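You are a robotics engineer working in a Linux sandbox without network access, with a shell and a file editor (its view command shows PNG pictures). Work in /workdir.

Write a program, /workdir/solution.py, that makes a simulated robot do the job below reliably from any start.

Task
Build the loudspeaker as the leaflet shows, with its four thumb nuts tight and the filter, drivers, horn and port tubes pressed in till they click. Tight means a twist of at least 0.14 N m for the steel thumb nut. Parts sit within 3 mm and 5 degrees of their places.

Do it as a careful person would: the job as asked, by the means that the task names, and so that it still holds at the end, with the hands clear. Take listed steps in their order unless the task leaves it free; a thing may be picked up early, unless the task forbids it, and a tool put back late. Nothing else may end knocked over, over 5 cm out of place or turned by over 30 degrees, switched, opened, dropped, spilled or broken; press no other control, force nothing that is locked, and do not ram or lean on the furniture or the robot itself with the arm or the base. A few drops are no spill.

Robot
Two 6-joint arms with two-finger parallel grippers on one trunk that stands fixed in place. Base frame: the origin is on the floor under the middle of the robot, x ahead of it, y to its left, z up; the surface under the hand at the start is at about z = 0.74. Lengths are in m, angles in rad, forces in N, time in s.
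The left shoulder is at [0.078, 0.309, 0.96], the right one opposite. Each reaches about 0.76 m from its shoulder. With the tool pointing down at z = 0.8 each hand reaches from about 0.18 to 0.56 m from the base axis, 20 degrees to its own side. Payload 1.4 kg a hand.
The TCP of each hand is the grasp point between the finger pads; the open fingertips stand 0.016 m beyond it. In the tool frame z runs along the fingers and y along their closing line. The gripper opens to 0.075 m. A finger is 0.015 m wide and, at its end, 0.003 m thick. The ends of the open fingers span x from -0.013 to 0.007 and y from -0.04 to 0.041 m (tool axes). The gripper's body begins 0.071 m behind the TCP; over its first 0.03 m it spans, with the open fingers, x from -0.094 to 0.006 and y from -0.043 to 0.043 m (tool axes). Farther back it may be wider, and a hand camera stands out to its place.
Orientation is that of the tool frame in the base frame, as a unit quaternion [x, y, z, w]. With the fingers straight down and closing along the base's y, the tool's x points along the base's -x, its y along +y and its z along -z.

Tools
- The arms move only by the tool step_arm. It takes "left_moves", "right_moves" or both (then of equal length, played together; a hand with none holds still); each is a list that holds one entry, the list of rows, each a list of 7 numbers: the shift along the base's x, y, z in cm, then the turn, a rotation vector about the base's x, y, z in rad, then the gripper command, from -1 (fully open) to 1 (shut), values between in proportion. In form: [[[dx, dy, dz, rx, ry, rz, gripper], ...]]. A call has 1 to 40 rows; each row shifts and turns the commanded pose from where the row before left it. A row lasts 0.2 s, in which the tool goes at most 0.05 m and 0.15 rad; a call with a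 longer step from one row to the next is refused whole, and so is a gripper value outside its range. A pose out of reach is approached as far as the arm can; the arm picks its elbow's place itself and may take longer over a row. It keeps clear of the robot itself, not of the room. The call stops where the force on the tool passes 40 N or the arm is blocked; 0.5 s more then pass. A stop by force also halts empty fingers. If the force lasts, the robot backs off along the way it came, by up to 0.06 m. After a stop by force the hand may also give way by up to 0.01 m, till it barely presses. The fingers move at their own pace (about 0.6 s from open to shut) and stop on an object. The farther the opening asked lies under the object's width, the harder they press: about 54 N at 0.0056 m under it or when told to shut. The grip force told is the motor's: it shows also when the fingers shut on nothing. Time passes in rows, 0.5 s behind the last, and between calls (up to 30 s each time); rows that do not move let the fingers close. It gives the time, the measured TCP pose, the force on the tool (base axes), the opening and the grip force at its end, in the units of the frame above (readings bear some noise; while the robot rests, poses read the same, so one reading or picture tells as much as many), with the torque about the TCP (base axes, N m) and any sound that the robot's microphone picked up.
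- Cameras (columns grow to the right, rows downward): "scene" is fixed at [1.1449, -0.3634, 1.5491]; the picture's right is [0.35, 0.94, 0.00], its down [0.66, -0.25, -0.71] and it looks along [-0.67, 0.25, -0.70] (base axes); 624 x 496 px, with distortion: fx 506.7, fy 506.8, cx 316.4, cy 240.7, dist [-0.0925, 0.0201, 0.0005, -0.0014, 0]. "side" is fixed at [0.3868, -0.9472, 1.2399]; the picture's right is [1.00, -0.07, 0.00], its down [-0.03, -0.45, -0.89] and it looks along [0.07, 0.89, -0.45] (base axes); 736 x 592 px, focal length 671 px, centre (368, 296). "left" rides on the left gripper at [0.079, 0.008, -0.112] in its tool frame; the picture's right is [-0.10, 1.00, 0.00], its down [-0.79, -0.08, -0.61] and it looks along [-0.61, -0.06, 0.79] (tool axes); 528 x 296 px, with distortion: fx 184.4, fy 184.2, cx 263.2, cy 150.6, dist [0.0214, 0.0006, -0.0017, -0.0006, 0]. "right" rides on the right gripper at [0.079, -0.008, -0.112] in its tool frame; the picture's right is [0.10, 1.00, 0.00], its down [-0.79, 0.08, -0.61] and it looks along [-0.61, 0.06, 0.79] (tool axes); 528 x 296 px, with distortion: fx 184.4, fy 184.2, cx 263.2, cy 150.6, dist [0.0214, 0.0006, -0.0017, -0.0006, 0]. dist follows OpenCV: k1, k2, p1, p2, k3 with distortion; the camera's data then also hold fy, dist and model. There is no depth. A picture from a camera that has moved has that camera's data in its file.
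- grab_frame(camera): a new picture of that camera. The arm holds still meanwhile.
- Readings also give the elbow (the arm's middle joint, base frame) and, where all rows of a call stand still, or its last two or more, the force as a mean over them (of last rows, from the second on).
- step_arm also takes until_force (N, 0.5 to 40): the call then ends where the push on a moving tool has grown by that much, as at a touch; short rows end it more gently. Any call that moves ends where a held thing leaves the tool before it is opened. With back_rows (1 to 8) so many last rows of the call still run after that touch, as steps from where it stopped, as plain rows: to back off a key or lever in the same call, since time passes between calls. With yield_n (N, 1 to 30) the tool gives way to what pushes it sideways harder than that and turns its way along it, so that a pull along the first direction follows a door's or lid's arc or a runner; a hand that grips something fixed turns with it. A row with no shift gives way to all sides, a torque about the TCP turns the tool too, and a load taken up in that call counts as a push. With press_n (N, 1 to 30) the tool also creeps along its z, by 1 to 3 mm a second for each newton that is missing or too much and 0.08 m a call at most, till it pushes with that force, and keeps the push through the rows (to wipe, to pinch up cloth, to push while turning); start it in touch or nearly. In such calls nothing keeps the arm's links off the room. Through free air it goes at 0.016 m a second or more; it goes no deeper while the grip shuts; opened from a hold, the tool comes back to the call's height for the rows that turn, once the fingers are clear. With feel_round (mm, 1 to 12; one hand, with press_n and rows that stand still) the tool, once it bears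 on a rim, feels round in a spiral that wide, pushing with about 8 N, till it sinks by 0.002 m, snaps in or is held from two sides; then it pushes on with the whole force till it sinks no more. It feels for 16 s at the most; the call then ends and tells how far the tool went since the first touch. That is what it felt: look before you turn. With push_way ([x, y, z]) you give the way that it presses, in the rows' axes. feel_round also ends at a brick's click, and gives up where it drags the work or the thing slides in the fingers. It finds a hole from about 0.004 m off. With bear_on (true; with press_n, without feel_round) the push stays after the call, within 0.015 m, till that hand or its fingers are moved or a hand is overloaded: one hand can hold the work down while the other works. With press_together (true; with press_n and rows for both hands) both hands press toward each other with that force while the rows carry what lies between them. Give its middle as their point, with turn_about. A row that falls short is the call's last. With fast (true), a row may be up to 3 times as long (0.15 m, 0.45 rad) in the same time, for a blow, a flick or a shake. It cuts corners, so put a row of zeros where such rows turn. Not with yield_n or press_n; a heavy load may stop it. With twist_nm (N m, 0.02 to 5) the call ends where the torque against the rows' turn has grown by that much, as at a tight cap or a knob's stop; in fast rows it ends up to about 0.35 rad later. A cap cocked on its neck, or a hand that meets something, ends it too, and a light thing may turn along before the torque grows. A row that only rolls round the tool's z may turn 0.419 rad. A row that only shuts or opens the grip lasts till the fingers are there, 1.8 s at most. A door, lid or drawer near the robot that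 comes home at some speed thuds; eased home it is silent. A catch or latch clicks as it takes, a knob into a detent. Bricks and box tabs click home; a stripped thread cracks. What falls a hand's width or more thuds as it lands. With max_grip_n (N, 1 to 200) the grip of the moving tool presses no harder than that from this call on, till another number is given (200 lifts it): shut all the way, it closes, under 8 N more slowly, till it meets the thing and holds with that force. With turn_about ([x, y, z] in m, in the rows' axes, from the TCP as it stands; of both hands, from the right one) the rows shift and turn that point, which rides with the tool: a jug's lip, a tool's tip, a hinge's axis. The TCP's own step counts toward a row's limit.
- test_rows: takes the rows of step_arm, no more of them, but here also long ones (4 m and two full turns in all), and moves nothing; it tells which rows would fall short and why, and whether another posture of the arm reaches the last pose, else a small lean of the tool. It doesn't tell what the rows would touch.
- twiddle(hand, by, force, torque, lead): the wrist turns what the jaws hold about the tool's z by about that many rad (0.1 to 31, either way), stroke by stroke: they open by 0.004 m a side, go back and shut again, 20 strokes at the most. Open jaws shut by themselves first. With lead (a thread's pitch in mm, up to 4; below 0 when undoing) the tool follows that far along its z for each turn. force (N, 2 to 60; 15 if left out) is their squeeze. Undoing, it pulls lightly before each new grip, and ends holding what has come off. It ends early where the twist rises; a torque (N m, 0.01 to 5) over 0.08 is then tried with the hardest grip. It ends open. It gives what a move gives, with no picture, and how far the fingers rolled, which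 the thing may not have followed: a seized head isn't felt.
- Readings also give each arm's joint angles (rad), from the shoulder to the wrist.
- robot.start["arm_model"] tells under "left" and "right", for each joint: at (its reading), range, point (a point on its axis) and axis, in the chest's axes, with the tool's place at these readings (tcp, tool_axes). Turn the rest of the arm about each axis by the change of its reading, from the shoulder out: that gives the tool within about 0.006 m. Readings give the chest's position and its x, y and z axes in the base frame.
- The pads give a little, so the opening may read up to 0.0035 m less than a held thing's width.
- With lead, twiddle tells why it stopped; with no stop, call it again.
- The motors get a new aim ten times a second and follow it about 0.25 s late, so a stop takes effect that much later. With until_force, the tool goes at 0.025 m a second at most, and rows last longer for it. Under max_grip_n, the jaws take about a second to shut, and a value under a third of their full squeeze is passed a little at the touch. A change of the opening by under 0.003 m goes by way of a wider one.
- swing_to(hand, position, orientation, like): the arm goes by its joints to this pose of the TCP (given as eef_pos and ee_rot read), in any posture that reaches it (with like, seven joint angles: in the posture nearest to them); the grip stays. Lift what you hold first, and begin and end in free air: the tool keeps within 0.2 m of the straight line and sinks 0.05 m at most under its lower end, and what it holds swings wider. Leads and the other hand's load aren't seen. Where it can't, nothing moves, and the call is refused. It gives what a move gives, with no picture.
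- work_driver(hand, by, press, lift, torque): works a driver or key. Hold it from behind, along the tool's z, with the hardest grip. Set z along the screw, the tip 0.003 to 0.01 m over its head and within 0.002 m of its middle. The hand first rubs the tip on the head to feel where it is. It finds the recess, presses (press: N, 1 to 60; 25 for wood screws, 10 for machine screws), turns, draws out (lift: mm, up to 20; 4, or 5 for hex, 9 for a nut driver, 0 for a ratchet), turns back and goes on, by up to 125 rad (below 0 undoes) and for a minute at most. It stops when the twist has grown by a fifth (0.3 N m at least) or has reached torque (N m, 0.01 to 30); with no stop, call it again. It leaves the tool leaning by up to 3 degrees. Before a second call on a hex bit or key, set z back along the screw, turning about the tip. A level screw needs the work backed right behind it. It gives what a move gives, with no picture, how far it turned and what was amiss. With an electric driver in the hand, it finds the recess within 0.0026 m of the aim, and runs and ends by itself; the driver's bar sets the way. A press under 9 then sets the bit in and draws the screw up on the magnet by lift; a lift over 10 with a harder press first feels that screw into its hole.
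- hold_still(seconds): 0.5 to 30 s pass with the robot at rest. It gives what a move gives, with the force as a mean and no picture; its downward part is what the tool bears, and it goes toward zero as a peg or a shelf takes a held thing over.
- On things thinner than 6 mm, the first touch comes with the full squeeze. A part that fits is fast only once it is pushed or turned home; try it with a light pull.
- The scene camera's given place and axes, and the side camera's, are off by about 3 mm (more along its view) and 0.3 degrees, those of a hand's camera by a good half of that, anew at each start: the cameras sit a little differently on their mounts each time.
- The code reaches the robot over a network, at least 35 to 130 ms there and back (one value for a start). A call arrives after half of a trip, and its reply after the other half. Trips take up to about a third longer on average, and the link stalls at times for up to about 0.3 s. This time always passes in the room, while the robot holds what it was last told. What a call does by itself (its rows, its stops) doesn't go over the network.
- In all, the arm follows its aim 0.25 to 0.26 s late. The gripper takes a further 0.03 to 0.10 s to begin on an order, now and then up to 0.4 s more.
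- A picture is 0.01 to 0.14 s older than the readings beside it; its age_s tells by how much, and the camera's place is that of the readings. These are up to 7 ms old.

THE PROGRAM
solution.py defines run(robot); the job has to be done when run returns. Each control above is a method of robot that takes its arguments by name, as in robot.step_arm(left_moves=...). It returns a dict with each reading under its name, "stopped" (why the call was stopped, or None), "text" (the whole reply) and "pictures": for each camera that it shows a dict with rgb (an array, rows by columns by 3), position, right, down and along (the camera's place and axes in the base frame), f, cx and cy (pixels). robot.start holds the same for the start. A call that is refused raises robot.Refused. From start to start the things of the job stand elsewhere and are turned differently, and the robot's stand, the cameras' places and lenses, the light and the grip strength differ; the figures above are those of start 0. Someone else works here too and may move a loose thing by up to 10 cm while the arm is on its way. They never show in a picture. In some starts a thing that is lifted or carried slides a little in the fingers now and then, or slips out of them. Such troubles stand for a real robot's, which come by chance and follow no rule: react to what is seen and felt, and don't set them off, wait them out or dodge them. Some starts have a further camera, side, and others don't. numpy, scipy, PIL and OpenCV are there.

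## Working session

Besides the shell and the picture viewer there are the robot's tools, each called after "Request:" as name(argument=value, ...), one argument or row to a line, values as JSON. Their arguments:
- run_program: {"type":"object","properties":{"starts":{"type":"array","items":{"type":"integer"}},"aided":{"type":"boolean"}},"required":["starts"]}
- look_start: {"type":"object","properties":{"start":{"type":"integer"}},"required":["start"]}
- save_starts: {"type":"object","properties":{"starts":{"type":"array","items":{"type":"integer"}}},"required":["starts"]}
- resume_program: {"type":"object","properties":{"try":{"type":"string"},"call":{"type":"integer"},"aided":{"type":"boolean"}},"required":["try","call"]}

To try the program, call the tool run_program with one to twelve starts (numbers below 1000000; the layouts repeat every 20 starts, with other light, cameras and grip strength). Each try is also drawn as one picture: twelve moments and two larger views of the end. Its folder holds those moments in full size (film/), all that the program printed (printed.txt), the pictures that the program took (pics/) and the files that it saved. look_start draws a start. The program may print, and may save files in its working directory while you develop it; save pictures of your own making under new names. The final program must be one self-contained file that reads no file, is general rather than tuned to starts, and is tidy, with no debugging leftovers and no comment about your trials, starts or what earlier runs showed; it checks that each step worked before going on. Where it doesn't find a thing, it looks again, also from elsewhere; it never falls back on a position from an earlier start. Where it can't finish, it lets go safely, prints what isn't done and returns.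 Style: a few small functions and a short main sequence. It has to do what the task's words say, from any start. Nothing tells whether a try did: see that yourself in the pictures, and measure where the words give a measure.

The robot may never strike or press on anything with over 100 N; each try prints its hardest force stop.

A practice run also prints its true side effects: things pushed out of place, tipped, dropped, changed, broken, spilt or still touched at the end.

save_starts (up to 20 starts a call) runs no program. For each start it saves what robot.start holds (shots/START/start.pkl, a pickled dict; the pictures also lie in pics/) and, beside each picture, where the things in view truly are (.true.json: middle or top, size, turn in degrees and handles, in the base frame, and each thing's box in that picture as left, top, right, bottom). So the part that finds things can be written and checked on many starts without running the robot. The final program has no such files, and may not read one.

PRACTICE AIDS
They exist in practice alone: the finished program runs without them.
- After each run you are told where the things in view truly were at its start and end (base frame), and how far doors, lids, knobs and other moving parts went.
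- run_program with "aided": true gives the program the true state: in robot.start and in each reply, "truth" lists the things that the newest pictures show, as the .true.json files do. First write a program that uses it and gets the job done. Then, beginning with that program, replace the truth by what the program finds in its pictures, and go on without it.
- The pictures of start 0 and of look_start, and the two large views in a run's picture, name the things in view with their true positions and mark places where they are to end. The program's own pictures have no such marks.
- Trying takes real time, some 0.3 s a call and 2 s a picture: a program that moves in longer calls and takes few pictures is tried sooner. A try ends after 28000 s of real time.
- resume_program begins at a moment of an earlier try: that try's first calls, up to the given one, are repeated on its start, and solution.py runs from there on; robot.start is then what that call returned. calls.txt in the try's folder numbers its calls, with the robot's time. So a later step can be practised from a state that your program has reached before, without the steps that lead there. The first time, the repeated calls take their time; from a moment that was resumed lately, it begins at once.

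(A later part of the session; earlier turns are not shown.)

Request:
run_program(
  starts=[122,125,77,101,106,80],
  aided=true,
)

```text
start 122: the program ran to its end; ended at 1017 s after 710 calls; force stops 0; side effects: ff nut1 is still touched; picture: runs/036_start122/film.png
truly, at the start (base frame, m): plywood speaker cabinet middle [0.543, -0.075, 0.787], turned -94.0 degrees; plywood brace middle [0.623, -0.405, 0.78], turned -90.0 degrees; felt pad middle [0.563, -0.368, 0.758], turned -90.0 degrees; plywood brace middle [0.67, -0.405, 0.78], turned -90.0 degrees; felt pad middle [0.487, -0.368, 0.758], turned -90.0 degrees; speaker baffle middle [0.383, -0.08, 0.768], turned -90.0 degrees; filter module middle [0.525, -0.469, 0.761], turned -90.0 degrees; steel thumb nut middle [0.419, -0.333, 0.754], turned -90.0 degrees; steel thumb nut middle [0.419, -0.381, 0.754], turned -90.0 degrees; steel thumb nut middle [0.419, -0.429, 0.754], turned -90.0 degrees; steel thumb nut middle [0.419, -0.477, 0.754], turned -90.0 degrees; cone driver middle [0.45, 0.205, 0.77], turned -90.0 degrees; cone driver middle [0.45, 0.295, 0.77], turned -90.0 degrees; cone driver middle [0.545, 0.205, 0.77], turned -90.0 degrees; cone driver middle [0.545, 0.295, 0.77], turned -90.0 degrees; treble horn middle [0.645, 0.25, 0.77], turned -90.0 degrees
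truly, at the end (base frame, m): plywood speaker cabinet middle [0.542, -0.076, 0.787], turned -94.0 degrees; plywood brace middle [0.544, -0.044, 0.784], turned -4.0 degrees; felt pad middle [0.533, -0.182, 0.762], turned 86.0 degrees; plywood brace middle [0.54, -0.107, 0.784], turned -4.0 degrees; felt pad middle [0.549, 0.029, 0.762], turned 86.0 degrees; speaker baffle middle [0.542, -0.077, 0.822], turned -94.0 degrees; filter module middle [0.542, -0.076, 0.765], turned -94.0 degrees; steel thumb nut middle [0.509, 0.105, 0.851], turned 101.0 degrees; steel thumb nut middle [0.416, -0.38, 0.754], turned -90.0 degrees; steel thumb nut middle [0.417, -0.428, 0.754], turned -89.0 degrees; steel thumb nut middle [0.417, -0.476, 0.754], turned -90.0 degrees; cone driver middle [0.45, 0.205, 0.77], turned -90.0 degrees; cone driver middle [0.45, 0.295, 0.77], turned -90.0 degrees; cone driver middle [0.545, 0.205, 0.77], turned -90.0 degrees; cone driver middle [0.545, 0.295, 0.77], turned -90.0 degrees; treble horn middle [0.645, 0.25, 0.77], turned -90.0 degrees
Trying again: the nut is not in the fingers.
Trying again: the nut is not in the fingers.

start 125: the program ran to its end; ended at 721 s after 481 calls; force stops 0; side effects: ff nut1 is still touched; picture: runs/036_start125/film.png
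truly, at the start (base frame, m): plywood speaker cabinet middle [0.543, -0.07, 0.787], turned -93.0 degrees; plywood brace middle [0.623, -0.405, 0.78], turned -90.0 degrees; felt pad middle [0.563, -0.368, 0.758], turned -90.0 degrees; plywood brace middle [0.67, -0.405, 0.78], turned -90.0 degrees; felt pad middle [0.487, -0.368, 0.758], turned -90.0 degrees; speaker baffle middle [0.379, -0.093, 0.768], turned -90.0 degrees; filter module middle [0.525, -0.469, 0.761], turned -90.0 degrees; steel thumb nut middle [0.419, -0.333, 0.754], turned -90.0 degrees; steel thumb nut middle [0.419, -0.381, 0.754], turned -90.0 degrees; steel thumb nut middle [0.419, -0.429, 0.754], turned -90.0 degrees; steel thumb nut middle [0.419, -0.477, 0.754], turned -90.0 degrees; cone driver middle [0.439, 0.2, 0.77], turned -90.0 degrees; cone driver middle [0.439, 0.29, 0.77], turned -90.0 degrees; cone driver middle [0.534, 0.2, 0.77], turned -90.0 degrees; cone driver middle [0.534, 0.29, 0.77], turned -90.0 degrees; treble horn middle [0.634, 0.246, 0.77], turned -90.0 degrees
truly, at the end (base frame, m): plywood speaker cabinet middle [0.538, -0.067, 0.787], turned -92.0 degrees; plywood brace middle [0.54, -0.036, 0.784], turned -2.0 degrees; felt pad middle [0.536, -0.172, 0.762], turned 88.0 degrees; plywood brace middle [0.538, -0.099, 0.784], turned -2.0 degrees; felt pad middle [0.547, 0.04, 0.762], turned 87.0 degrees; speaker baffle middle [0.539, -0.068, 0.822], turned -92.0 degrees; filter module middle [0.538, -0.067, 0.765], turned -92.0 degrees; steel thumb nut middle [0.599, 0.107, 0.857], turned 11.0 degrees; steel thumb nut middle [0.415, -0.381, 0.754], turned -90.0 degrees; steel thumb nut middle [0.415, -0.428, 0.754], turned -90.0 degrees; steel thumb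 nut middle [0.416, -0.477, 0.754], turned -89.0 degrees; cone driver middle [0.439, 0.2, 0.77], turned -90.0 degrees; cone driver middle [0.439, 0.29, 0.77], turned -90.0 degrees; cone driver middle [0.534, 0.2, 0.77], turned -90.0 degrees; cone driver middle [0.534, 0.29, 0.77], turned -90.0 degrees; treble horn middle [0.634, 0.246, 0.77], turned -90.0 degrees

start 77: the program ran to its end; ended at 746 s after 495 calls; force stops 0; side effects: ff nut1 is still touched; picture: runs/036_start77/film.png
truly, at the start (base frame, m): plywood speaker cabinet middle [0.553, -0.076, 0.787], turned -92.0 degrees; plywood brace middle [0.623, -0.405, 0.78], turned -90.0 degrees; felt pad middle [0.563, -0.368, 0.758], turned -90.0 degrees; plywood brace middle [0.67, -0.405, 0.78], turned -90.0 degrees; felt pad middle [0.487, -0.368, 0.758], turned -90.0 degrees; speaker baffle middle [0.381, -0.076, 0.768], turned -90.0 degrees; filter module middle [0.525, -0.469, 0.761], turned -90.0 degrees; steel thumb nut middle [0.419, -0.333, 0.754], turned -90.0 degrees; steel thumb nut middle [0.419, -0.381, 0.754], turned -90.0 degrees; steel thumb nut middle [0.419, -0.429, 0.754], turned -90.0 degrees; steel thumb nut middle [0.419, -0.477, 0.754], turned -90.0 degrees; cone driver middle [0.45, 0.205, 0.77], turned -90.0 degrees; cone driver middle [0.45, 0.295, 0.77], turned -90.0 degrees; cone driver middle [0.545, 0.205, 0.77], turned -90.0 degrees; cone driver middle [0.545, 0.295, 0.77], turned -90.0 degrees; treble horn middle [0.645, 0.25, 0.77], turned -90.0 degrees
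truly, at the end (base frame, m): plywood speaker cabinet middle [0.553, -0.078, 0.787], turned -92.0 degrees; plywood brace middle [0.554, -0.046, 0.784], turned -2.0 degrees; felt pad middle [0.55, -0.185, 0.762], turned 89.0 degrees; plywood brace middle [0.552, -0.11, 0.784], turned -2.0 degrees; felt pad middle [0.557, 0.028, 0.762], turned 87.0 degrees; speaker baffle middle [0.553, -0.079, 0.822], turned -92.0 degrees; filter module middle [0.553, -0.078, 0.765], turned -93.0 degrees; steel thumb nut middle [0.501, -0.257, 0.85], turned -78.0 degrees; steel thumb nut middle [0.413, -0.378, 0.754], turned -89.0 degrees; steel thumb nut middle [0.414, -0.426, 0.754], turned -89.0 degrees; steel thumb nut middle [0.415, -0.474, 0.754], turned -89.0 degrees; cone driver middle [0.45, 0.205, 0.77], turned -90.0 degrees; cone driver middle [0.45, 0.295, 0.77], turned -90.0 degrees; cone driver middle [0.545, 0.205, 0.77], turned -90.0 degrees; cone driver middle [0.545, 0.295, 0.77], turned -90.0 degrees; treble horn middle [0.645, 0.25, 0.77], turned -90.0 degrees

start 101: the program ran to its end; ended at 740 s after 490 calls; force stops 0; side effects: ff nut1 is still touched; picture: runs/036_start101/film.png
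truly, at the start (base frame, m): plywood speaker cabinet middle [0.545, -0.083, 0.787], turned -90.0 degrees; plywood brace middle [0.623, -0.405, 0.78], turned -90.0 degrees; felt pad middle [0.563, -0.368, 0.758], turned -90.0 degrees; plywood brace middle [0.67, -0.405, 0.78], turned -90.0 degrees; felt pad middle [0.487, -0.368, 0.758], turned -90.0 degrees; speaker baffle middle [0.389, -0.073, 0.768], turned -91.0 degrees; filter module middle [0.525, -0.469, 0.761], turned -90.0 degrees; steel thumb nut middle [0.419, -0.333, 0.754], turned -90.0 degrees; steel thumb nut middle [0.419, -0.381, 0.754], turned -90.0 degrees; steel thumb nut middle [0.419, -0.429, 0.754], turned -90.0 degrees; steel thumb nut middle [0.419, -0.477, 0.754], turned -90.0 degrees; cone driver middle [0.472, 0.197, 0.77], turned -90.0 degrees; cone driver middle [0.472, 0.287, 0.77], turned -90.0 degrees; cone driver middle [0.567, 0.197, 0.77], turned -90.0 degrees; cone driver middle [0.567, 0.287, 0.77], turned -90.0 degrees; treble horn middle [0.667, 0.243, 0.77], turned -90.0 degrees
truly, at the end (base frame, m): plywood speaker cabinet middle [0.545, -0.083, 0.787], turned -89.0 degrees; plywood brace middle [0.545, -0.051, 0.784], turned 1.0 degrees; felt pad middle [0.546, -0.19, 0.762], turned 90.0 degrees; plywood brace middle [0.546, -0.115, 0.784], turned 1.0 degrees; felt pad middle [0.553, 0.021, 0.762], turned 87.0 degrees; speaker baffle middle [0.546, -0.083, 0.822], turned -89.0 degrees; filter module middle [0.545, -0.083, 0.765], turned -90.0 degrees; steel thumb nut middle [0.593, 0.097, 0.849], turned 15.0 degrees; steel thumb nut middle [0.417, -0.381, 0.754], turned -86.0 degrees; steel thumb nut middle [0.418, -0.428, 0.754], turned -89.0 degrees; steel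 thumb nut middle [0.42, -0.476, 0.754], turned -89.0 degrees; cone driver middle [0.472, 0.197, 0.77], turned -90.0 degrees; cone driver middle [0.472, 0.287, 0.77], turned -90.0 degrees; cone driver middle [0.567, 0.197, 0.77], turned -90.0 degrees; cone driver middle [0.567, 0.287, 0.77], turned -90.0 degrees; treble horn middle [0.667, 0.243, 0.77], turned -90.0 degrees

start 106: the program ran to its end; ended at 1251 s after 864 calls; force stops 0; side effects: ff nut1 is still touched; picture: runs/036_start106/film.png
truly, at the start (base frame, m): plywood speaker cabinet middle [0.553, -0.068, 0.787], turned -91.0 degrees; plywood brace middle [0.623, -0.405, 0.78], turned -90.0 degrees; felt pad middle [0.563, -0.368, 0.758], turned -90.0 degrees; plywood brace middle [0.67, -0.405, 0.78], turned -90.0 degrees; felt pad middle [0.487, -0.368, 0.758], turned -90.0 degrees; speaker baffle middle [0.384, -0.077, 0.768], turned -92.0 degrees; filter module middle [0.525, -0.469, 0.761], turned -90.0 degrees; steel thumb nut middle [0.419, -0.333, 0.754], turned -90.0 degrees; steel thumb nut middle [0.419, -0.381, 0.754], turned -90.0 degrees; steel thumb nut middle [0.419, -0.429, 0.754], turned -90.0 degrees; steel thumb nut middle [0.419, -0.477, 0.754], turned -90.0 degrees; cone driver middle [0.45, 0.205, 0.77], turned -90.0 degrees; cone driver middle [0.45, 0.295, 0.77], turned -90.0 degrees; cone driver middle [0.545, 0.205, 0.77], turned -90.0 degrees; cone driver middle [0.545, 0.295, 0.77], turned -90.0 degrees; treble horn middle [0.645, 0.25, 0.77], turned -90.0 degrees
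truly, at the end (base frame, m): plywood speaker cabinet middle [0.555, -0.068, 0.787], turned -91.0 degrees; plywood brace middle [0.555, -0.037, 0.784], turned -1.0 degrees; felt pad middle [0.558, -0.176, 0.762], turned 90.0 degrees; plywood brace middle [0.555, -0.101, 0.784], turned -1.0 degrees; felt pad middle [0.557, 0.038, 0.762], turned 89.0 degrees; speaker baffle middle [0.555, -0.069, 0.822], turned -91.0 degrees; filter module middle [0.555, -0.068, 0.765], turned -91.0 degrees; steel thumb nut middle [0.501, -0.249, 0.855], turned -77.0 degrees; steel thumb nut middle [0.415, -0.38, 0.754], turned -89.0 degrees; steel thumb nut middle [0.416, -0.428, 0.754], turned -89.0 degrees; steel thumb nut middle [0.417, -0.476, 0.754], turned -89.0 degrees; cone driver middle [0.45, 0.205, 0.77], turned -90.0 degrees; cone driver middle [0.45, 0.295, 0.77], turned -90.0 degrees; cone driver middle [0.545, 0.205, 0.77], turned -90.0 degrees; cone driver middle [0.545, 0.295, 0.77], turned -90.0 degrees; treble horn middle [0.645, 0.25, 0.77], turned -90.0 degrees
Trying again: the nut is not in the fingers.
Trying again: the nut is not in the fingers.

start 80: the program ran to its end; ended at 1129 s after 709 calls; force stops 0; side effects: ff nut1 is still touched; picture: runs/036_start80/film.png
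truly, at the start (base frame, m): plywood speaker cabinet middle [0.557, -0.079, 0.787], turned -94.0 degrees; plywood brace middle [0.623, -0.405, 0.78], turned -90.0 degrees; felt pad middle [0.563, -0.368, 0.758], turned -90.0 degrees; plywood brace middle [0.67, -0.405, 0.78], turned -90.0 degrees; felt pad middle [0.487, -0.368, 0.758], turned -90.0 degrees; speaker baffle middle [0.396, -0.08, 0.768], turned -91.0 degrees; filter module middle [0.525, -0.469, 0.761], turned -90.0 degrees; steel thumb nut middle [0.419, -0.333, 0.754], turned -90.0 degrees; steel thumb nut middle [0.419, -0.381, 0.754], turned -90.0 degrees; steel thumb nut middle [0.419, -0.429, 0.754], turned -90.0 degrees; steel thumb nut middle [0.419, -0.477, 0.754], turned -90.0 degrees; cone driver middle [0.45, 0.205, 0.77], turned -90.0 degrees; cone driver middle [0.45, 0.295, 0.77], turned -90.0 degrees; cone driver middle [0.545, 0.205, 0.77], turned -90.0 degrees; cone driver middle [0.545, 0.295, 0.77], turned -90.0 degrees; treble horn middle [0.645, 0.25, 0.77], turned -90.0 degrees
truly, at the end (base frame, m): plywood speaker cabinet middle [0.554, -0.081, 0.787], turned -95.0 degrees; plywood brace middle [0.557, -0.05, 0.784], turned -5.0 degrees; felt pad middle [0.546, -0.188, 0.762], turned 86.0 degrees; plywood brace middle [0.552, -0.113, 0.784], turned -5.0 degrees; felt pad middle [0.563, 0.024, 0.762], turned 85.0 degrees; speaker baffle middle [0.555, -0.08, 0.822], turned -95.0 degrees; filter module middle [0.554, -0.081, 0.765], turned -96.0 degrees; steel thumb nut middle [0.594, -0.265, 0.855], turned -50.0 degrees; steel thumb nut middle [0.412, -0.379, 0.754], turned -89.0 degrees; steel thumb nut middle [0.413, -0.427, 0.754], turned -89.0 degrees; steel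 thumb nut middle [0.414, -0.475, 0.754], turned -89.0 degrees; cone driver middle [0.45, 0.205, 0.77], turned -90.0 degrees; cone driver middle [0.45, 0.295, 0.77], turned -90.0 degrees; cone driver middle [0.545, 0.205, 0.77], turned -90.0 degrees; cone driver middle [0.545, 0.295, 0.77], turned -90.0 degrees; treble horn middle [0.645, 0.25, 0.77], turned -90.0 degrees
Trying again: the nut is not in the fingers.
Trying again: the nut is not in the fingers.
```

```bash
cd /workdir; for s in 125 101 122; do echo == $s; grep -e TRIAL -e angles -e TROUBLE runs/036_start$s/log.txt | sed 's/\.0\b//g; s/TRIAL //' | cut -c1-170 | head -52; done
```

```text
== 125
angles 23.94156964174569 -56.058430358254306 0 lean 34
v0 #250 nut [601 106 848 1] [600 108 839 0] [600 108 839 0] [602 107 849 1] moves [0 0 0 0 1 0] [0 0 0 0 0 0] [-1 0 -2 0 -1 1]
v0 #254 nut [603 107 850 1] [602 107 842 1] [605 107 842 1] [605 108 852 2] moves [0 0 0 0 0 0] [0 0 0 0 0 0] [0 0 0 0 0 0]
v0 #258 nut [603 106 848 1] [601 106 842 1] [600 106 842 1] [605 106 855 2] moves [0 0 0 0 0 0] [0 0 0 0 0 0] [0 0 0 0 0 0]
v0 #262 nut [601 105 844 1] [602 104 842 1] [603 105 842 1] [607 105 859 2] moves [0 0 0 0 0 0] [0 0 0 0 0 0] [0 0 0 0 0 0]
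v1 #272 nut [601 108 842 1] [601 108 841 1] [599 109 839 0] [598 109 840 0] moves [0 0 0 0 0 0] [0 1 1 0 0 0] [0 0 0 0 0 0]
v1 #276 nut [603 106 847 1] [600 108 842 1] [600 108 842 1] [601 109 851 1] moves [0 0 0 0 0 0] [0 0 0 0 0 0] [0 0 0 0 0 0]
v1 #279 nut [601 108 846 0] [599 109 839 0] [599 109 839 0] [598 109 840 0] moves [1 -1 1 0 0 0] [0 0 0 0 0 0] [-1 1 -1 0 0 0]
v1 #282 nut [599 108 844 1] [598 109 839 0] [598 109 839 0] [600 108 845 1] moves [0 0 0 0 0 0] [0 0 0 0 0 0] [0 0 0 0 0 0]
v3 #291 nut [598 109 845 1] [597 109 839 0] [597 109 839 0] [599 108 855 2] moves [0 0 0 0 0 0] [0 0 0 0 0 0] [-1 0 -2 1 0 0]
v3 #295 nut [599 109 851 1] [601 108 842 1] [602 108 841 0] [603 109 850 0] moves [0 0 0 0 0 0] [0 0 0 0 0 0] [0 0 0 0 0 0]
v3 #299 nut [602 108 845 0] [599 108 841 4] [599 108 841 5] [599 109 850 5] moves [0 0 0 0 0 0] [0 0 0 0 0 0] [0 0 0 0 0 0]
v3 #302 nut [599 109 848 5] [596 110 839 0] [596 110 839 0] [597 109 846 1] moves [0 0 1 0 0 0] [0 0 0 0 0 0] [0 0 0 0 0 0]
v2 #312 nut [599 108 845 1] [598 107 842 1] [598 108 842 1] [601 107 856 2] moves [0 0 0 0 0 0] [0 0 0 0 0 0] [0 0 0 0 0 0]
v2 #316 nut [598 108 848 1] [597 107 842 1] [600 110 842 1] [603 108 855 2] moves [0 0 0 0 0 0] [0 0 0 0 0 0] [0 0 0 0 0 0]
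v2 #320 nut [601 109 846 1] [600 107 842 1] [600 108 842 1] [602 108 856 2] moves [0 0 0 0 0 0] [0 0 0 0 0 0] [0 0 0 0 0 0]
v2 #323 nut [598 110 844 1] [597 110 839 0] [597 110 839 0] [600 110 852 2] moves [1 0 1 0 0 1] [0 0 0 0 0 0] [-1 1 -1 1 0 0]
v2 #333 nut [599 107 846 2] [600 109 841 2] [598 109 841 2] [601 108 858 1] moves [0 0 0 0 0 0] [0 0 0 0 0 0] [0 0 0 0 0 0]
v2 #337 nut [600 108 847 2] [599 107 841 3] [600 108 841 2] [600 108 854 2] moves [0 0 0 0 0 0] [0 0 0 0 0 0] [0 0 0 0 0 0]
v2 #340 nut [599 108 850 2] [595 110 839 0] [595 110 839 0] [599 109 851 1] moves [0 0 0 -1 0 0] [0 0 0 0 0 0] [0 0 0 0 0 0]
v2 #343 nut [596 110 842 0] [596 110 839 0] [596 110 839 0] [599 109 851 1] moves [0 -1 1 0 0 0] [0 0 0 0 0 0] [-1 1 -1 0 0 0]
v3 #353 nut [598 108 844 1] [598 107 841 1] [598 106 841 1] [600 105 856 0] moves [0 0 0 0 0 0] [0 0 0 0 0 0] [0 0 0 0 0 0]
v3 #357 nut [599 105 852 0] [595 106 842 1] [597 106 842 1] [598 107 853 1] moves [0 0 0 0 0 0] [0 0 0 0 0 0] [0 0 0 0 0 0]
v3 #361 nut [598 107 846 1] [598 107 841 1] [599 108 841 1] [599 108 854 1] moves [0 0 0 0 0 0] [0 0 0 0 0 0] [0 0 0 0 0 0]
v3 #365 nut [598 108 848 2] [597 108 841 2] [598 109 841 3] [599 108 854 2] moves [0 0 0 0 0 0] [1 0 0 0 0 0] [0 0 0 0 0 0]
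v1 #375 nut [587 104 846 2] [592 103 842 2] [594 104 842 1] [592 104 856 1] moves [0 0 0 0 0 0] [0 0 0 0 0 0] [0 0 0 0 0 0]
v1 #378 nut [587 101 846 1] [591 102 839 2] [591 102 839 2] [592 104 854 1] moves [0 0 0 0 0 0] [0 0 0 0 0 0] [0 0 0 0 0 0]
v1 #381 nut [590 103 847 2] [590 103 839 2] [590 103 839 2] [590 102 851 1] moves [0 0 0 0 0 0] [0 0 0 0 0 0] [0 0 0 0 0 0]
v1 #384 nut [588 100 850 1] [589 101 839 1] [589 101 839 1] [589 103 852 1] moves [0 0 0 0 0 0] [0 0 0 0 0 0] [0 0 0 0 0 0]
v0 #394 nut [588 103 846 1] [592 105 842 1] [593 104 842 1] [589 106 851 1] moves [0 0 0 0 0 0] [0 0 0 0 0 0] [0 0 0 0 0 0]
v0 #398 nut [588 105 846 1] [590 103 841 2] [590 103 839 1] [591 103 854 1] moves [0 0 0 0 0 0] [0 0 0 0 0 0] [0 0 0 0 0 0]
v0 #401 nut [588 102 845 1] [591 102 839 1] [591 102 839 1] [591 104 857 0] moves [0 0 0 0 0 0] [0 0 0 0 0 0] [0 0 0 0 0 0]
v0 #404 nut [590 100 854 1] [588 102 839 2] [588 102 839 2] [586 104 848 1] moves [0 0 0 0 0 0] [0 0 0 0 0 0] [0 0 0 0 0 0]
v0 #413 nut [587 104 848 1] [590 103 839 2] [590 103 839 2] [591 103 850 1] moves [0 0 0 0 0 0] [0 0 0 0 0 0] [0 0 0 0 0 0]
v0 #416 nut [590 103 850 1] [589 103 839 2] [589 103 839 2] [589 104 849 1] moves [0 0 0 0 0 0] [0 0 0 0 0 0] [0 0 0 0 0 0]
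v0 #419 nut [587 103 844 1] [589 103 839 2] [589 103 839 2] [588 103 849 1] moves [0 0 0 0 0 0] [0 0 0 0 0 0] [0 0 0 0 0 0]
v0 #423 nut [587 104 848 1] [591 107 842 1] [592 107 842 1] [593 108 856 0] moves [0 0 0 0 0 0] [0 0 0 0 0 0] [0 0 0 0 0 0]
v1 #432 nut [585 102 845 2] [589 103 839 2] [589 103 839 2] [590 104 852 0] moves [0 0 0 0 0 0] [0 0 0 0 0 0] [0 0 0 0 0 0]
v1 #435 nut [589 102 845 1] [589 103 839 2] [589 103 839 2] [589 104 851 1] moves [0 0 0 0 0 0] [0 0 0 0 0 0] [0 0 0 0 0 0]
v1 #438 nut [587 102 846 1] [589 103 839 2] [589 103 839 2] [588 105 850 1] moves [0 0 0 0 0 0] [0 0 0 0 0 0] [0 0 0 0 0 0]
v1 #441 nut [588 101 851 0] [588 101 839 1] [588 101 839 1] [587 103 850 1] moves [0 0 0 0 0 0] [0 0 0 0 0 0] [0 0 0 0 0 0]
v3 #450 nut [597 109 842 1] [595 110 839 0] [595 110 839 0] [601 108 855 2] moves [0 0 1 0 0 0] [0 0 0 0 0 0] [0 0 0 0 0 0]
v3 #453 nut [596 108 844 1] [595 110 839 0] [595 110 839 0] [599 109 849 1] moves [0 0 0 0 0 0] [0 0 0 0 0 0] [0 0 0 0 0 0]
v3 #457 nut [599 108 844 1] [599 109 841 3] [598 109 841 9] [596 110 849 9] moves [0 0 0 0 0 0] [0 0 0 0 0 0] [0 0 0 0 0 0]
v3 #460 nut [596 110 844 9] [595 110 839 0] [595 110 839 0] [595 110 843 0] moves [0 0 0 0 0 0] [0 0 0 0 0 0] [0 0 0 0 0 0]
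v2 #469 nut [596 109 846 1] [595 110 839 0] [595 110 839 0] [591 112 840 0] moves [0 0 2 0 0 0] [0 0 0 0 0 0] [-3 1 -4 1 -1 1]
v2 #473 nut [597 110 844 2] [598 109 842 2] [599 108 839 2] [600 107 853 3] moves [0 0 0 0 0 0] [0 0 0 0 0 0] [0 0 0 0 0 0]
v2 #477 nut [599 107 851 3] [595 108 842 2] [595 108 842 2] [597 109 851 2] moves [0 0 0 0 0 0] [0 0 0 0 0 0] [0 0 0 0 0 0]
v2 #481 nut [598 108 845 2] [596 107 842 2] [596 108 842 2] [599 107 857 3] moves [0 0 0 0 0 0] [0 0 0 0 0 0] [0 0 0 0 0 0]
== 101
angles 29.160154070954363 -70.83984592904564 0 lean 37
v0 #258 nut [592 98 846 1] [591 98 839 0] [591 98 839 0] [594 96 853 1] moves [0 0 1 0 1 0] [0 0 0 0 0 0] [-1 0 -2 0 -1 0]
v0 #262 nut [593 96 847 1] [592 96 841 0] [592 96 842 1] [594 97 853 1] moves [0 0 0 0 0 0] [0 0 0 0 0 0] [0 0 0 0 0 0]
v0 #266 nut [593 95 847 1] [592 96 841 0] [594 96 842 0] [594 97 849 1] moves [0 0 0 0 0 0] [0 0 0 0 0 0] [0 0 0 0 0 0]
v0 #270 nut [593 96 847 0] [592 96 841 0] [593 96 842 1] [592 97 846 1] moves [0 0 0 0 0 0] [0 0 0 0 0 0] [0 0 0 0 0 0]
v1 #280 nut [593 99 848 0] [593 99 841 3] [593 98 841 3] [595 98 857 2] moves [0 0 0 0 0 0] [0 0 0 0 0 0] [0 0 0 0 0 0]
v1 #283 nut [592 98 845 3] [590 98 839 0] [590 98 839 0] [590 98 840 0] moves [1 0 1 1 0 0] [0 0 0 0 0 0] [0 0 0 0 0 0]
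v1 #287 nut [594 96 845 1] [593 97 842 1] [593 97 842 1] [595 97 856 1] moves [0 0 0 0 0 0] [0 0 0 0 0 0] [0 0 0 0 0 0]
v1 #291 nut [593 96 844 1] [594 96 842 0] [594 97 842 1] [596 97 856 1] moves [0 0 0 0 0 0] [0 0 0 0 0 0] [0 0 0 0 0 0]
v3 #300 nut [591 97 844 1] [590 98 839 0] [590 98 839 0] [593 97 847 1] moves [0 0 0 0 0 0] [0 0 0 0 0 0] [-1 0 -1 0 0 1]
v3 #304 nut [592 97 843 1] [592 97 842 1] [592 97 842 1] [594 97 851 2] moves [0 0 0 0 0 0] [0 0 0 0 0 0] [0 0 0 0 0 0]
v3 #308 nut [593 95 848 1] [591 96 841 0] [592 97 842 0] [593 98 850 1] moves [0 0 0 0 0 0] [0 0 0 0 0 0] [0 0 0 0 0 0]
v3 #311 nut [592 98 846 0] [589 99 839 0] [589 99 839 0] [592 97 849 1] moves [0 0 0 0 0 0] [0 0 0 0 0 0] [0 0 0 0 0 0]
v2 #320 nut [591 96 846 0] [589 99 839 0] [589 99 839 0] [592 97 848 1] moves [0 0 1 -1 0 -1] [0 0 0 0 0 0] [0 0 0 1 0 1]
v2 #324 nut [592 97 847 0] [593 96 842 1] [594 96 842 1] [595 96 850 1] moves [0 0 0 0 0 0] [0 0 0 0 0 0] [0 0 0 0 0 0]
v2 #328 nut [594 95 847 1] [593 97 842 1] [593 98 842 1] [593 98 850 1] moves [0 0 0 0 0 0] [0 0 0 0 0 0] [0 0 0 0 0 0]
v2 #331 nut [591 99 845 1] [589 99 839 0] [589 99 839 0] [591 98 849 1] moves [0 0 0 0 0 0] [0 0 0 0 0 0] [0 0 0 0 0 0]
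v2 #340 nut [591 98 845 0] [589 99 839 0] [589 99 839 0] [591 98 848 1] moves [0 0 0 0 0 0] [0 0 0 0 0 0] [0 0 0 0 0 0]
v2 #344 nut [591 98 848 1] [592 98 842 1] [594 97 842 1] [595 97 848 1] moves [0 0 0 0 0 0] [0 0 0 0 0 0] [0 0 0 0 0 0]
v2 #348 nut [594 96 848 1] [591 96 842 1] [592 96 842 1] [593 96 850 1] moves [0 0 0 0 0 0] [0 0 0 0 0 0] [0 0 0 0 0 0]
v2 #351 nut [590 97 842 1] [589 99 839 0] [589 99 839 0] [593 97 853 1] moves [0 0 0 -1 0 -1] [0 0 0 0 0 0] [0 0 0 0 0 0]
v3 #360 nut [591 98 844 1] [589 98 839 0] [589 98 839 0] [593 96 851 1] moves [0 0 1 0 0 0] [0 0 0 0 0 0] [0 0 0 0 0 0]
v3 #364 nut [592 97 844 1] [590 98 842 0] [589 98 839 0] [594 97 852 1] moves [0 0 0 0 0 0] [0 0 1 0 0 0] [0 0 0 0 0 0]
v3 #367 nut [590 98 845 0] [589 98 839 0] [589 98 839 0] [592 98 849 1] moves [0 0 -1 0 0 0] [0 0 0 0 0 0] [0 0 0 0 0 0]
v3 #370 nut [590 98 845 0] [589 98 839 0] [589 98 839 0] [590 98 843 0] moves [0 0 0 0 0 0] [0 0 0 0 0 0] [0 0 0 0 0 0]
v1 #379 nut [592 96 848 1] [589 98 839 0] [589 98 839 0] [591 97 845 1] moves [0 0 1 -1 0 0] [0 0 0 0 0 0] [0 0 0 0 0 0]
v1 #383 nut [593 96 847 1] [592 97 841 2] [592 97 841 4] [591 97 850 4] moves [0 0 0 0 0 0] [0 0 0 0 0 0] [0 0 0 0 0 0]
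v1 #386 nut [590 96 845 4] [590 98 839 0] [590 98 839 0] [590 98 840 0] moves [0 0 0 0 0 -1] [0 0 0 0 0 0] [0 0 0 0 0 0]
v1 #390 nut [593 95 843 1] [592 95 842 1] [593 96 841 4] [593 97 851 4] moves [0 0 0 0 0 0] [0 0 0 0 0 0] [0 0 0 0 0 0]
v0 #399 nut [593 99 847 2] [590 98 839 0] [590 98 839 0] [595 96 853 1] moves [1 0 2 0 1 1] [0 0 0 0 0 0] [0 0 0 0 0 0]
v0 #402 nut [593 97 848 1] [591 98 839 0] [591 98 839 0] [593 96 846 1] moves [0 -1 1 -1 0 -1] [0 0 0 0 0 0] [0 1 0 0 0 0]
v0 #405 nut [591 98 841 0] [591 98 839 0] [591 98 839 0] [593 96 848 1] moves [-1 1 0 0 0 0] [0 0 0 0 0 0] [0 0 -1 0 0 0]
v0 #409 nut [593 96 847 1] [593 96 842 1] [593 95 842 1] [597 95 857 2] moves [0 0 0 0 0 0] [0 0 0 0 0 0] [0 0 0 0 0 0]
v0 #419 nut [591 98 844 1] [592 98 841 1] [594 98 841 1] [595 99 852 0] moves [0 0 0 0 0 0] [0 0 0 0 0 0] [0 0 0 0 0 0]
v0 #423 nut [593 97 848 1] [593 97 841 1] [594 96 842 1] [594 96 849 1] moves [0 0 0 0 0 0] [0 0 0 0 0 0] [0 0 0 0 0 0]
v0 #426 nut [590 99 843 1] [590 98 839 0] [590 98 839 0] [594 98 851 2] moves [0 0 0 1 0 0] [0 0 0 0 0 0] [-1 0 -1 0 -1 1]
v0 #430 nut [594 97 847 2] [593 97 842 2] [593 97 842 2] [594 97 853 2] moves [0 0 0 0 0 0] [0 0 0 0 0 0] [0 0 0 0 0 0]
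v1 #440 nut [592 97 842 1] [592 97 841 1] [592 98 841 2] [594 98 854 1] moves [0 0 0 0 0 0] [0 0 0 0 0 0] [0 0 0 0 0 0]
v1 #444 nut [593 97 847 2] [591 97 842 2] [592 98 841 2] [594 98 859 2] moves [0 0 0 0 0 0] [0 0 0 0 0 0] [0 0 0 0 0 0]
v1 #447 nut [591 98 848 2] [589 99 839 0] [589 99 839 0] [593 97 849 1] moves [0 0 1 0 1 0] [0 0 0 0 0 0] [0 0 0 0 0 0]
v1 #451 nut [589 97 841 0] [590 97 841 0] [592 96 841 2] [593 97 853 2] moves [0 0 0 0 0 0] [0 0 0 0 0 0] [0 0 0 0 0 0]
v3 #460 nut [591 100 845 1] [589 99 839 0] [589 99 839 0] [589 99 840 0] moves [0 0 0 0 0 0] [0 0 0 0 0 0] [0 0 0 0 0 0]
v3 #464 nut [590 97 844 0] [591 96 841 1] [592 96 841 2] [594 96 853 2] moves [0 0 0 0 0 0] [0 0 0 0 0 0] [0 0 0 0 0 0]
v3 #467 nut [591 95 848 2] [589 99 839 0] [589 99 839 0] [589 99 844 0] moves [0 0 0 0 0 0] [0 0 0 0 0 0] [0 0 0 0 0 0]
v3 #470 nut [590 98 844 1] [589 99 839 0] [589 99 839 0] [592 97 849 1] moves [0 0 0 0 0 0] [0 0 0 0 0 0] [0 0 0 0 0 0]
v2 #480 nut [591 97 845 0] [590 97 841 0] [592 97 841 1] [594 96 851 1] moves [0 0 0 0 0 0] [0 0 0 0 0 0] [0 0 0 0 0 0]
v2 #484 nut [591 96 845 1] [593 96 842 1] [594 96 841 0] [595 97 850 0] moves [0 0 0 0 0 0] [0 0 0 0 0 0] [0 0 0 0 0 0]
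v2 #487 nut [591 98 842 1] [588 99 839 0] [588 99 839 0] [593 97 853 1] moves [0 1 1 0 0 0] [0 0 0 0 0 0] [0 0 0 0 0 0]
v2 #490 nut [590 97 848 1] [589 99 839 0] [589 99 839 0] [593 97 849 1] moves [1 -1 1 0 0 0] [0 0 0 0 0 0] [0 0 0 0 0 0]
== 122
angles 61.1155840066535 -98.8844159933465 0 lean 12
v0 #248 nut [510 107 845 0] [510 106 842 0] [511 106 842 0] [511 105 852 1] moves [0 0 0 0 0 0] [0 0 0 0 0 0] [0 0 0 0 0 0]
v0 #251 nut [513 106 848 1] [510 109 839 0] [510 109 839 0] [511 108 846 0] moves [0 0 1 0 0 0] [0 0 0 0 0 0] [0 0 0 0 0 0]
v0 #254 nut [510 108 842 0] [509 109 839 0] [509 109 839 0] [510 109 850 0] moves [0 0 -2 0 0 0] [0 0 0 0 0 0] [0 0 0 0 0 0]
v0 #257 nut [511 109 846 0] [509 109 839 0] [509 109 839 0] [512 108 850 1] moves [0 0 0 0 0 0] [0 0 0 0 0 0] [0 0 0 0 0 0]
v1 #267 nut [509 106 845 1] [510 109 842 3] [510 109 839 0] [509 108 846 0] moves [0 0 0 -1 0 0] [0 0 0 0 0 0] [0 0 0 0 0 -1]
v1 #270 nut [510 108 843 1] [509 108 839 0] [509 108 839 0] [511 108 847 0] moves [0 0 0 0 0 1] [0 0 0 0 0 0] [0 0 0 0 0 0]
v1 #274 nut [511 108 843 0] [513 108 842 1] [513 108 842 1] [513 107 852 1] moves [0 0 0 0 0 0] [0 0 0 0 0 0] [0 0 0 0 0 0]
v1 #277 nut [511 108 844 0] [510 109 839 0] [510 109 839 0] [509 109 842 0] moves [0 0 1 0 0 0] [0 0 0 0 0 0] [0 0 0 0 0 0]
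v3 #286 nut [512 109 844 1] [510 109 839 0] [510 109 839 0] [511 108 850 0] moves [0 0 0 1 0 0] [0 0 0 0 0 0] [0 0 0 0 0 0]
v3 #289 nut [512 108 845 0] [510 109 839 0] [510 109 839 0] [510 109 844 0] moves [0 0 0 0 0 0] [0 0 0 0 0 0] [0 0 0 0 0 0]
v3 #292 nut [510 109 839 0] [510 109 839 0] [510 109 839 0] [510 109 851 0] moves [0 0 0 0 0 0] [0 0 0 0 0 0] [0 0 0 0 0 0]
v3 #295 nut [511 109 844 0] [510 109 839 0] [510 109 839 0] [511 109 844 0] moves [0 0 0 0 0 0] [0 0 0 0 0 0] [0 0 0 0 0 0]
v2 #304 nut [510 107 848 1] [510 109 839 0] [510 109 839 0] [509 109 847 0] moves [0 0 0 0 0 0] [0 0 0 0 0 0] [0 0 0 0 0 0]
v2 #307 nut [511 108 846 1] [510 109 839 0] [510 109 839 0] [509 108 842 0] moves [0 0 -1 0 0 0] [0 0 0 0 0 0] [-1 0 0 -1 0 -1]
v2 #310 nut [508 108 846 1] [508 108 839 0] [508 108 839 0] [508 108 844 0] moves [0 0 -2 1 -1 1] [0 0 0 0 0 0] [0 0 0 0 0 0]
v2 #313 nut [510 107 845 0] [508 108 839 0] [508 108 839 0] [510 107 851 0] moves [0 0 1 -1 1 -1] [0 0 0 0 0 0] [0 0 0 0 0 0]
#321 t=494 TROUBLE dev.Trouble: the nut is not in the fingers < check_grip < circle < trials < set_in < move_part < fit_part
angles 70.84484545101125 -109.15515454898875 0 lean 12
v0 #343 nut [511 106 848 1] [509 108 839 0] [509 108 839 0] [511 107 848 0] moves [0 -1 0 0 0 0] [0 0 0 0 0 0] [0 0 0 0 0 0]
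v0 #347 nut [508 106 845 0] [509 104 842 1] [509 106 842 1] [510 106 855 1] moves [0 0 0 0 0 0] [0 0 0 0 0 0] [0 0 0 0 0 0]
v0 #350 nut [509 106 846 1] [509 108 839 0] [509 108 839 0] [512 107 854 1] moves [0 0 0 0 0 0] [0 0 0 0 0 0] [0 0 0 0 0 0]
v0 #354 nut [510 106 850 1] [508 105 842 0] [508 105 842 1] [509 104 853 1] moves [0 0 0 0 0 0] [0 0 0 0 0 0] [0 0 0 0 0 0]
v1 #363 nut [510 106 847 1] [509 108 839 0] [509 108 839 0] [510 107 849 0] moves [0 0 0 0 0 0] [0 0 0 0 0 0] [0 0 0 0 0 0]
v1 #366 nut [508 108 844 0] [509 108 839 0] [509 108 839 0] [509 108 850 1] moves [0 0 0 0 0 0] [0 0 0 0 0 0] [0 0 0 0 0 0]
v1 #369 nut [510 107 848 1] [510 108 839 0] [510 108 839 0] [511 107 845 0] moves [0 0 1 -1 0 0] [0 0 0 0 0 0] [0 0 0 0 0 0]
v1 #372 nut [511 107 846 0] [510 108 839 0] [510 108 839 0] [510 108 842 0] moves [0 0 0 0 0 0] [0 0 0 0 0 0] [0 0 0 0 0 0]
v3 #381 nut [509 109 843 0] [510 108 839 0] [510 108 839 0] [508 109 845 0] moves [0 0 0 1 0 0] [0 0 0 0 0 0] [0 0 0 0 0 0]
v3 #384 nut [509 108 841 1] [509 108 839 0] [509 108 839 0] [509 108 849 0] moves [0 0 0 0 0 0] [0 0 0 0 0 0] [0 0 0 0 0 0]
v3 #387 nut [508 108 844 0] [509 108 839 0] [509 108 839 0] [508 108 840 0] moves [-1 0 0 0 0 0] [0 0 0 0 0 0] [0 0 -1 0 0 0]
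v3 #390 nut [509 108 841 0] [509 108 839 0] [509 108 839 0] [514 105 847 1] moves [0 0 0 0 0 0] [0 0 0 0 0 0] [0 0 0 0 0 0]
v2 #400 nut [511 108 842 1] [511 109 842 1] [511 109 842 1] [513 107 853 1] moves [0 0 0 0 0 0] [0 0 0 0 0 0] [0 0 0 0 0 0]
v2 #404 nut [513 106 844 1] [512 106 842 1] [512 106 842 2] [510 106 849 1] moves [0 0 0 0 0 0] [0 0 0 0 0 0] [0 0 0 0 0 0]
v2 #408 nut [512 106 844 1] [510 107 842 1] [510 107 842 1] [509 107 848 1] moves [0 0 0 0 0 0] [0 0 0 0 0 0] [0 0 0 0 0 0]
v2 #411 nut [510 107 844 1] [509 108 839 0] [509 108 839 0] [511 107 845 0] moves [1 0 2 -1 0 0] [0 0 0 0 0 0] [0 0 0 0 0 0]
v2 #421 nut [512 108 842 1] [512 108 842 1] [512 108 842 0] [513 107 853 1] moves [0 0 0 0 0 0] [0 0 0 0 0 0] [0 0 0 0 0 0]
v2 #425 nut [512 107 843 0] [512 108 842 1] [512 108 842 1] [511 107 849 1] moves [0 0 0 0 0 0] [0 0 0 0 0 0] [0 0 0 0 0 0]
v2 #429 nut [512 106 845 1] [511 107 841 0] [511 107 842 1] [511 107 850 1] moves [0 0 0 0 0 0] [0 0 0 0 0 0] [0 0 0 0 0 0]
v2 #432 nut [510 108 842 0] [509 108 839 0] [509 108 839 0] [509 108 847 0] moves [0 0 1 1 0 0] [0 0 0 0 0 0] [0 0 0 0 0 0]
v3 #441 nut [510 108 841 6] [510 108 839 0] [510 108 839 0] [511 108 844 0] moves [0 0 0 0 0 0] [0 0 0 0 0 0] [0 0 0 0 0 0]
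v3 #444 nut [511 108 843 1] [510 108 839 0] [510 108 839 0] [511 108 848 0] moves [0 0 0 0 0 0] [0 0 0 0 0 0] [0 0 0 0 0 0]
v3 #447 nut [512 107 846 1] [510 108 839 0] [510 108 839 0] [511 108 847 0] moves [0 0 0 0 0 0] [0 0 0 0 0 0] [0 0 0 0 0 0]
v3 #450 nut [510 107 842 0] [510 108 839 0] [510 108 839 0] [510 108 843 0] moves [0 -1 1 -1 0 0] [0 0 0 0 0 0] [0 0 0 0 0 0]
v1 #460 nut [511 104 850 3] [509 105 842 3] [509 107 842 2] [508 105 852 3] moves [0 0 0 0 0 0] [0 0 0 0 0 0] [0 0 0 0 0 0]
v1 #463 nut [509 106 849 2] [510 108 839 0] [510 108 839 0] [510 107 850 1] moves [0 0 -1 0 0 0] [0 0 0 0 0 0] [0 0 0 0 0 0]
#466 t=690 TROUBLE dev.Trouble: the nut is not in the fingers < check_grip < circle < trials < set_in < move_part < fit_part
angles 60.848151051648756 -99.15184894835123 0 lean 12
v0 #487 nut [510 107 846 1] [510 108 839 0] [510 108 839 0] [509 108 846 0] moves [0 0 0 0 0 0] [0 0 0 0 0 0] [0 0 0 0 0 0]
v0 #490 nut [511 108 847 1] [510 108 839 0] [510 108 839 0] [510 108 845 0] moves [0 0 -2 0 0 0] [0 0 0 0 0 0] [0 0 0 0 0 0]
v0 #494 nut [510 106 844 0] [508 106 841 0] [510 108 839 0] [511 107 853 0] moves [0 0 0 0 0 0] [0 0 0 0 0 -1] [0 0 0 0 0 0]
v0 #497 nut [509 108 847 0] [509 108 839 0] [509 108 839 0] [510 107 850 0] moves [0 0 -1 0 0 1] [0 0 0 0 0 0] [0 0 0 0 0 0]
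v1 #506 nut [509 106 848 0] [509 108 839 0] [509 108 839 0] [512 107 848 0] moves [0 0 0 0 0 -1] [0 0 0 0 0 0] [0 0 0 0 0 0]
```

```bash
cd /workdir && cat > st3.py <<'E'
import re,glob,numpy as np
rows=[]
for p in sorted(glob.glob('runs/036_*/log.txt')):
    s=int(p.split('start')[1].split('/')[0]); near=0 if s in(122,125,101) else 1
    for l in open(p):
        if not l.startswith('TRIAL'): continue
        v=int(l[7]); A=[np.array(x.split(),float) for x in re.findall(r'\[([^\]]*)\]',l)]
        N,M=A[:4],A[4:]
        for i in (0,1):
            if N[i][2]>840 and N[i+1][2]<840 and N[i+1][3]==0:
                m=M[i].reshape(3,2); rows.append((s,v,*(m[1+near]-m[0]),*(m[1+near]),*(N[i][:2]-N[i+1][:2]),N[i][3],i))
        m=M[2].reshape(3,2)
        if N[2][2]<840 and N[2][3]==0: rows.append((s,v+10,*(m[1+near]-m[0]),*(m[1+near]),0,0,0,2))
R=np.array(rows)
for v in (0,1,2,3,10,11,12,13):
    r=R[R[:,1]==v]; print('v',v,'n',len(r),'pad-cab mean',r[:,2:4].mean(0).round(2),'rms',np.sqrt((r[:,2:4]**2).mean(0)).round(2),'pad mean',r[:,4:6].mean(0).round(2),'rms',np.sqrt((r[:,4:6]**2).mean(0)).round(2),'>=2:',(np.abs(r[:,4:6]).max(1)>=2).sum())
for s in np.unique(R[:,0]):
    print(int(s),*['v%d n%d %s'%(v,len(r),r[:,4].astype(int).tolist()) for v in range(4) for r in [R[(R[:,0]==s)&(R[:,1]==v)]]],sep='\n    ')
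r=R[(R[:,1]==0)|(R[:,1]==2)]
print('by x offset before:',[(int(k),len(q),q[:,4].mean().round(2)) for k in np.unique(r[:,6]) for q in [r[r[:,6]==k]]])
E
python3 st3.py; grep -h -B3 TROUBLE runs/036_start{122,106,80}/log.txt | cut -c1-200
```

```text
v 0 n 41 pad-cab mean [ 0.02 -0.02] rms [0.87 0.47] pad mean [-0.05 -0.07] rms [0.94 0.47] >=2: 5
v 1 n 48 pad-cab mean [ 0.15 -0.02] rms [0.56 0.43] pad mean [ 0.23 -0.04] rms [0.69 0.35] >=2: 1
v 2 n 38 pad-cab mean [0.16 0.  ] rms [0.79 0.69] pad mean [ 0.29 -0.05] rms [0.93 0.56] >=2: 4
v 3 n 58 pad-cab mean [0.17 0.  ] rms [0.53 0.32] pad mean [0.16 0.02] rms [0.57 0.29] >=2: 1
v 10 n 42 pad-cab mean [-0.12 -0.02] rms [0.35 0.15] pad mean [-0.21  0.  ] rms [0.56 0.  ] >=2: 2
v 11 n 52 pad-cab mean [ 0.   -0.02] rms [0.   0.14] pad mean [-0.02  0.  ] rms [0.14 0.  ] >=2: 0
v 12 n 38 pad-cab mean [-0.05 -0.05] rms [0.32 0.32] pad mean [-0.26  0.03] rms [0.76 0.36] >=2: 1
v 13 n 60 pad-cab mean [-0.03  0.02] rms [0.26 0.13] pad mean [-0.1   0.02] rms [0.37 0.13] >=2: 1
77
    v0 n6 [0, 1, 0, -1, 0, 0]
    v1 n8 [0, 1, 0, 0, 0, 0, 0, 0]
    v2 n8 [2, -1, -1, 0, 0, 0, 1, 0]
    v3 n8 [0, 0, 0, 0, 0, -1, 0, 1]
80
    v0 n1 [-1]
    v1 n4 [1, -1, 2, 0]
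    v2 n2 [-1, 0]
    v3 n4 [2, 0, 1, 0]
101
    v0 n5 [1, 2, 1, 0, 0]
    v1 n4 [1, 1, 0, 1]
    v2 n6 [1, 0, 0, 0, 1, 1]
    v3 n9 [0, 0, 1, 1, -1, 0, 0, 0, 0]
106
    v0 n12 [0, 0, 1, -1, 0, 0, -1, 2, 0, -1, 0, 0]
    v1 n13 [0, 1, 0, 0, 1, -1, 0, 1, 0, 0, -1, -1, 0]
    v2 n5 [0, 0, 0, 1, 1]
    v3 n10 [0, 0, 1, 0, 0, 0, 0, 0, 1, 0]
122
    v0 n16 [1, -2, 0, 0, 0, 0, -2, 0, -1, -1, 1, -1, 1, 0, -2, 1]
    v1 n16 [0, 0, 1, 0, 0, 1, 0, -1, 0, 1, 0, 0, 1, 0, 0, 0]
    v2 n13 [0, -1, -2, 1, 2, 1, 1, 0, -1, 1, 0, 0, 0]
    v3 n22 [0, 0, 0, 0, 0, 0, 0, 0, 0, 0, 1, 0, 0, -1, -1, 0, 1, 1, 0, 0, 0, 0]
125
    v0 n1 [0]
    v1 n3 [1, 1, 0]
    v2 n4 [1, 0, 1, 2]
    v3 n5 [0, 1, 1, 0, 0]
by x offset before: [(-2, 2, np.float64(0.5)), (-1, 2, np.float64(-0.5)), (0, 24, np.float64(-0.12)), (1, 27, np.float64(0.22)), (2, 15, np.float64(0.13)), (3, 8, np.float64(0.5)), (4, 1, np.float64(0.0))]
  #317 held 0.75/30 [-0.0 0.0 0.0 0.0 -0.1 -0.0] vs grasp [-0.0 0.0 -0.1]
  #321 t=494.3 step_arm {} stopped=stopped in row 4 (left hand): the held thing left the tool; the commanded pose is now the measured one | stopped in row 4 (left hand): the held thing left the tool; 
PRINT Trying again: the nut is not in the fingers.
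#321 t=494 TROUBLE dev.Trouble: the nut is not in the fingers < check_grip < circle < trials < set_in < move_part < fit_part
--
TRIAL v1 #463 nut [509.0 106.0 849.0 2.0] [510.0 108.0 839.0 0.0] [510.0 108.0 839.0 0.0] [510.0 107.0 850.0 1.0] moves [0.0 0.0 -1.0 0.0 0.0 0.0] [0.0 0.0 0.0 0.0 0.0 0.0] [0.0 0.0 0.0 0.0 0.0 0.0]
  #466 t=690.5 step_arm {} stopped=stopped in row 3 (left hand): the held thing left the tool; the commanded pose is now the measured one | stopped in row 3 (left hand): the held thing left the tool; 
PRINT Trying again: the nut is not in the fingers.
#466 t=690 TROUBLE dev.Trouble: the nut is not in the fingers < check_grip < circle < trials < set_in < move_part < fit_part
--
    #532 rub [1.7 0.0 7.7] T[4.1 0.2 5.0 0.0 10.0] w21.1 F[-7.8 -0.5 0.6] Mz0.01
  #533 t=765.2 step_arm {} stopped=stopped in row 3 (right hand): the held thing left the tool; the commanded pose is now the measured one | stopped in row 3 (right hand): the held thing left the tool
PRINT Trying again: the nut is not in the fingers.
#533 t=765 TROUBLE dev.Trouble: the nut is not in the fingers < check_grip < circle < trials < set_in < move_part < fit_part
--
TRIAL v3 #594 nut [507.0 -248.0 844.0 0.0] [505.0 -248.0 839.0 0.0] [505.0 -248.0 839.0 0.0] [507.0 -248.0 848.0 1.0] moves [0.0 0.0 0.0 0.0 0.0 0.0] [0.0 0.0 0.0 0.0 0.0 0.0] [0.0 0.0 0.0 0.0 0.0 0.0
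  #597 t=847.2 step_arm {} stopped=stopped in row 3 (right hand): the held thing left the tool; the commanded pose is now the measured one | stopped in row 3 (right hand): the held thing left the tool
PRINT Trying again: the nut is not in the fingers.
#597 t=847 TROUBLE dev.Trouble: the nut is not in the fingers < check_grip < circle < trials < set_in < move_part < fit_part
--
TRIAL v3 #278 nut [593.0 -263.0 844.0 2.0] [593.0 -263.0 841.0 8.0] [591.0 -264.0 839.0 0.0] [590.0 -264.0 839.0 0.0] moves [0.0 0.0 0.0 0.0 0.0 0.0] [1.0 0.0 1.0 0.0 2.0 -1.0] [-1.0 0.0 0.0 0.0 0.0 0
  #279 t=475.1 step_arm {} stopped=stopped in row 2 (right hand): the held thing left the tool; the commanded pose is now the measured one | stopped in row 2 (right hand): the held thing left the tool
PRINT Trying again: the nut is not in the fingers.
#279 t=475 TROUBLE dev.Trouble: the nut is not in the fingers < check_grip < follow < move < trials < set_in < move_part < fit_part
--
TRIAL v1 #429 nut [592.0 -263.0 848.0 1.0] [591.0 -263.0 841.0 2.0] [591.0 -261.0 841.0 2.0] [591.0 -261.0 852.0 2.0] moves [0.0 0.0 0.0 0.0 0.0 0.0] [0.0 0.0 0.0 0.0 0.0 0.0] [0.0 0.0 0.0 0.0 0.0 0.0
  #432 t=704.7 step_arm {} stopped=stopped in row 3 (right hand): the held thing left the tool; the commanded pose is now the measured one | stopped in row 3 (right hand): the held thing left the tool
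PRINT Trying again: the nut is not in the fingers.
#432 t=704 TROUBLE dev.Trouble: the nut is not in the fingers < check_grip < circle < trials < set_in < move_part < fit_part
```

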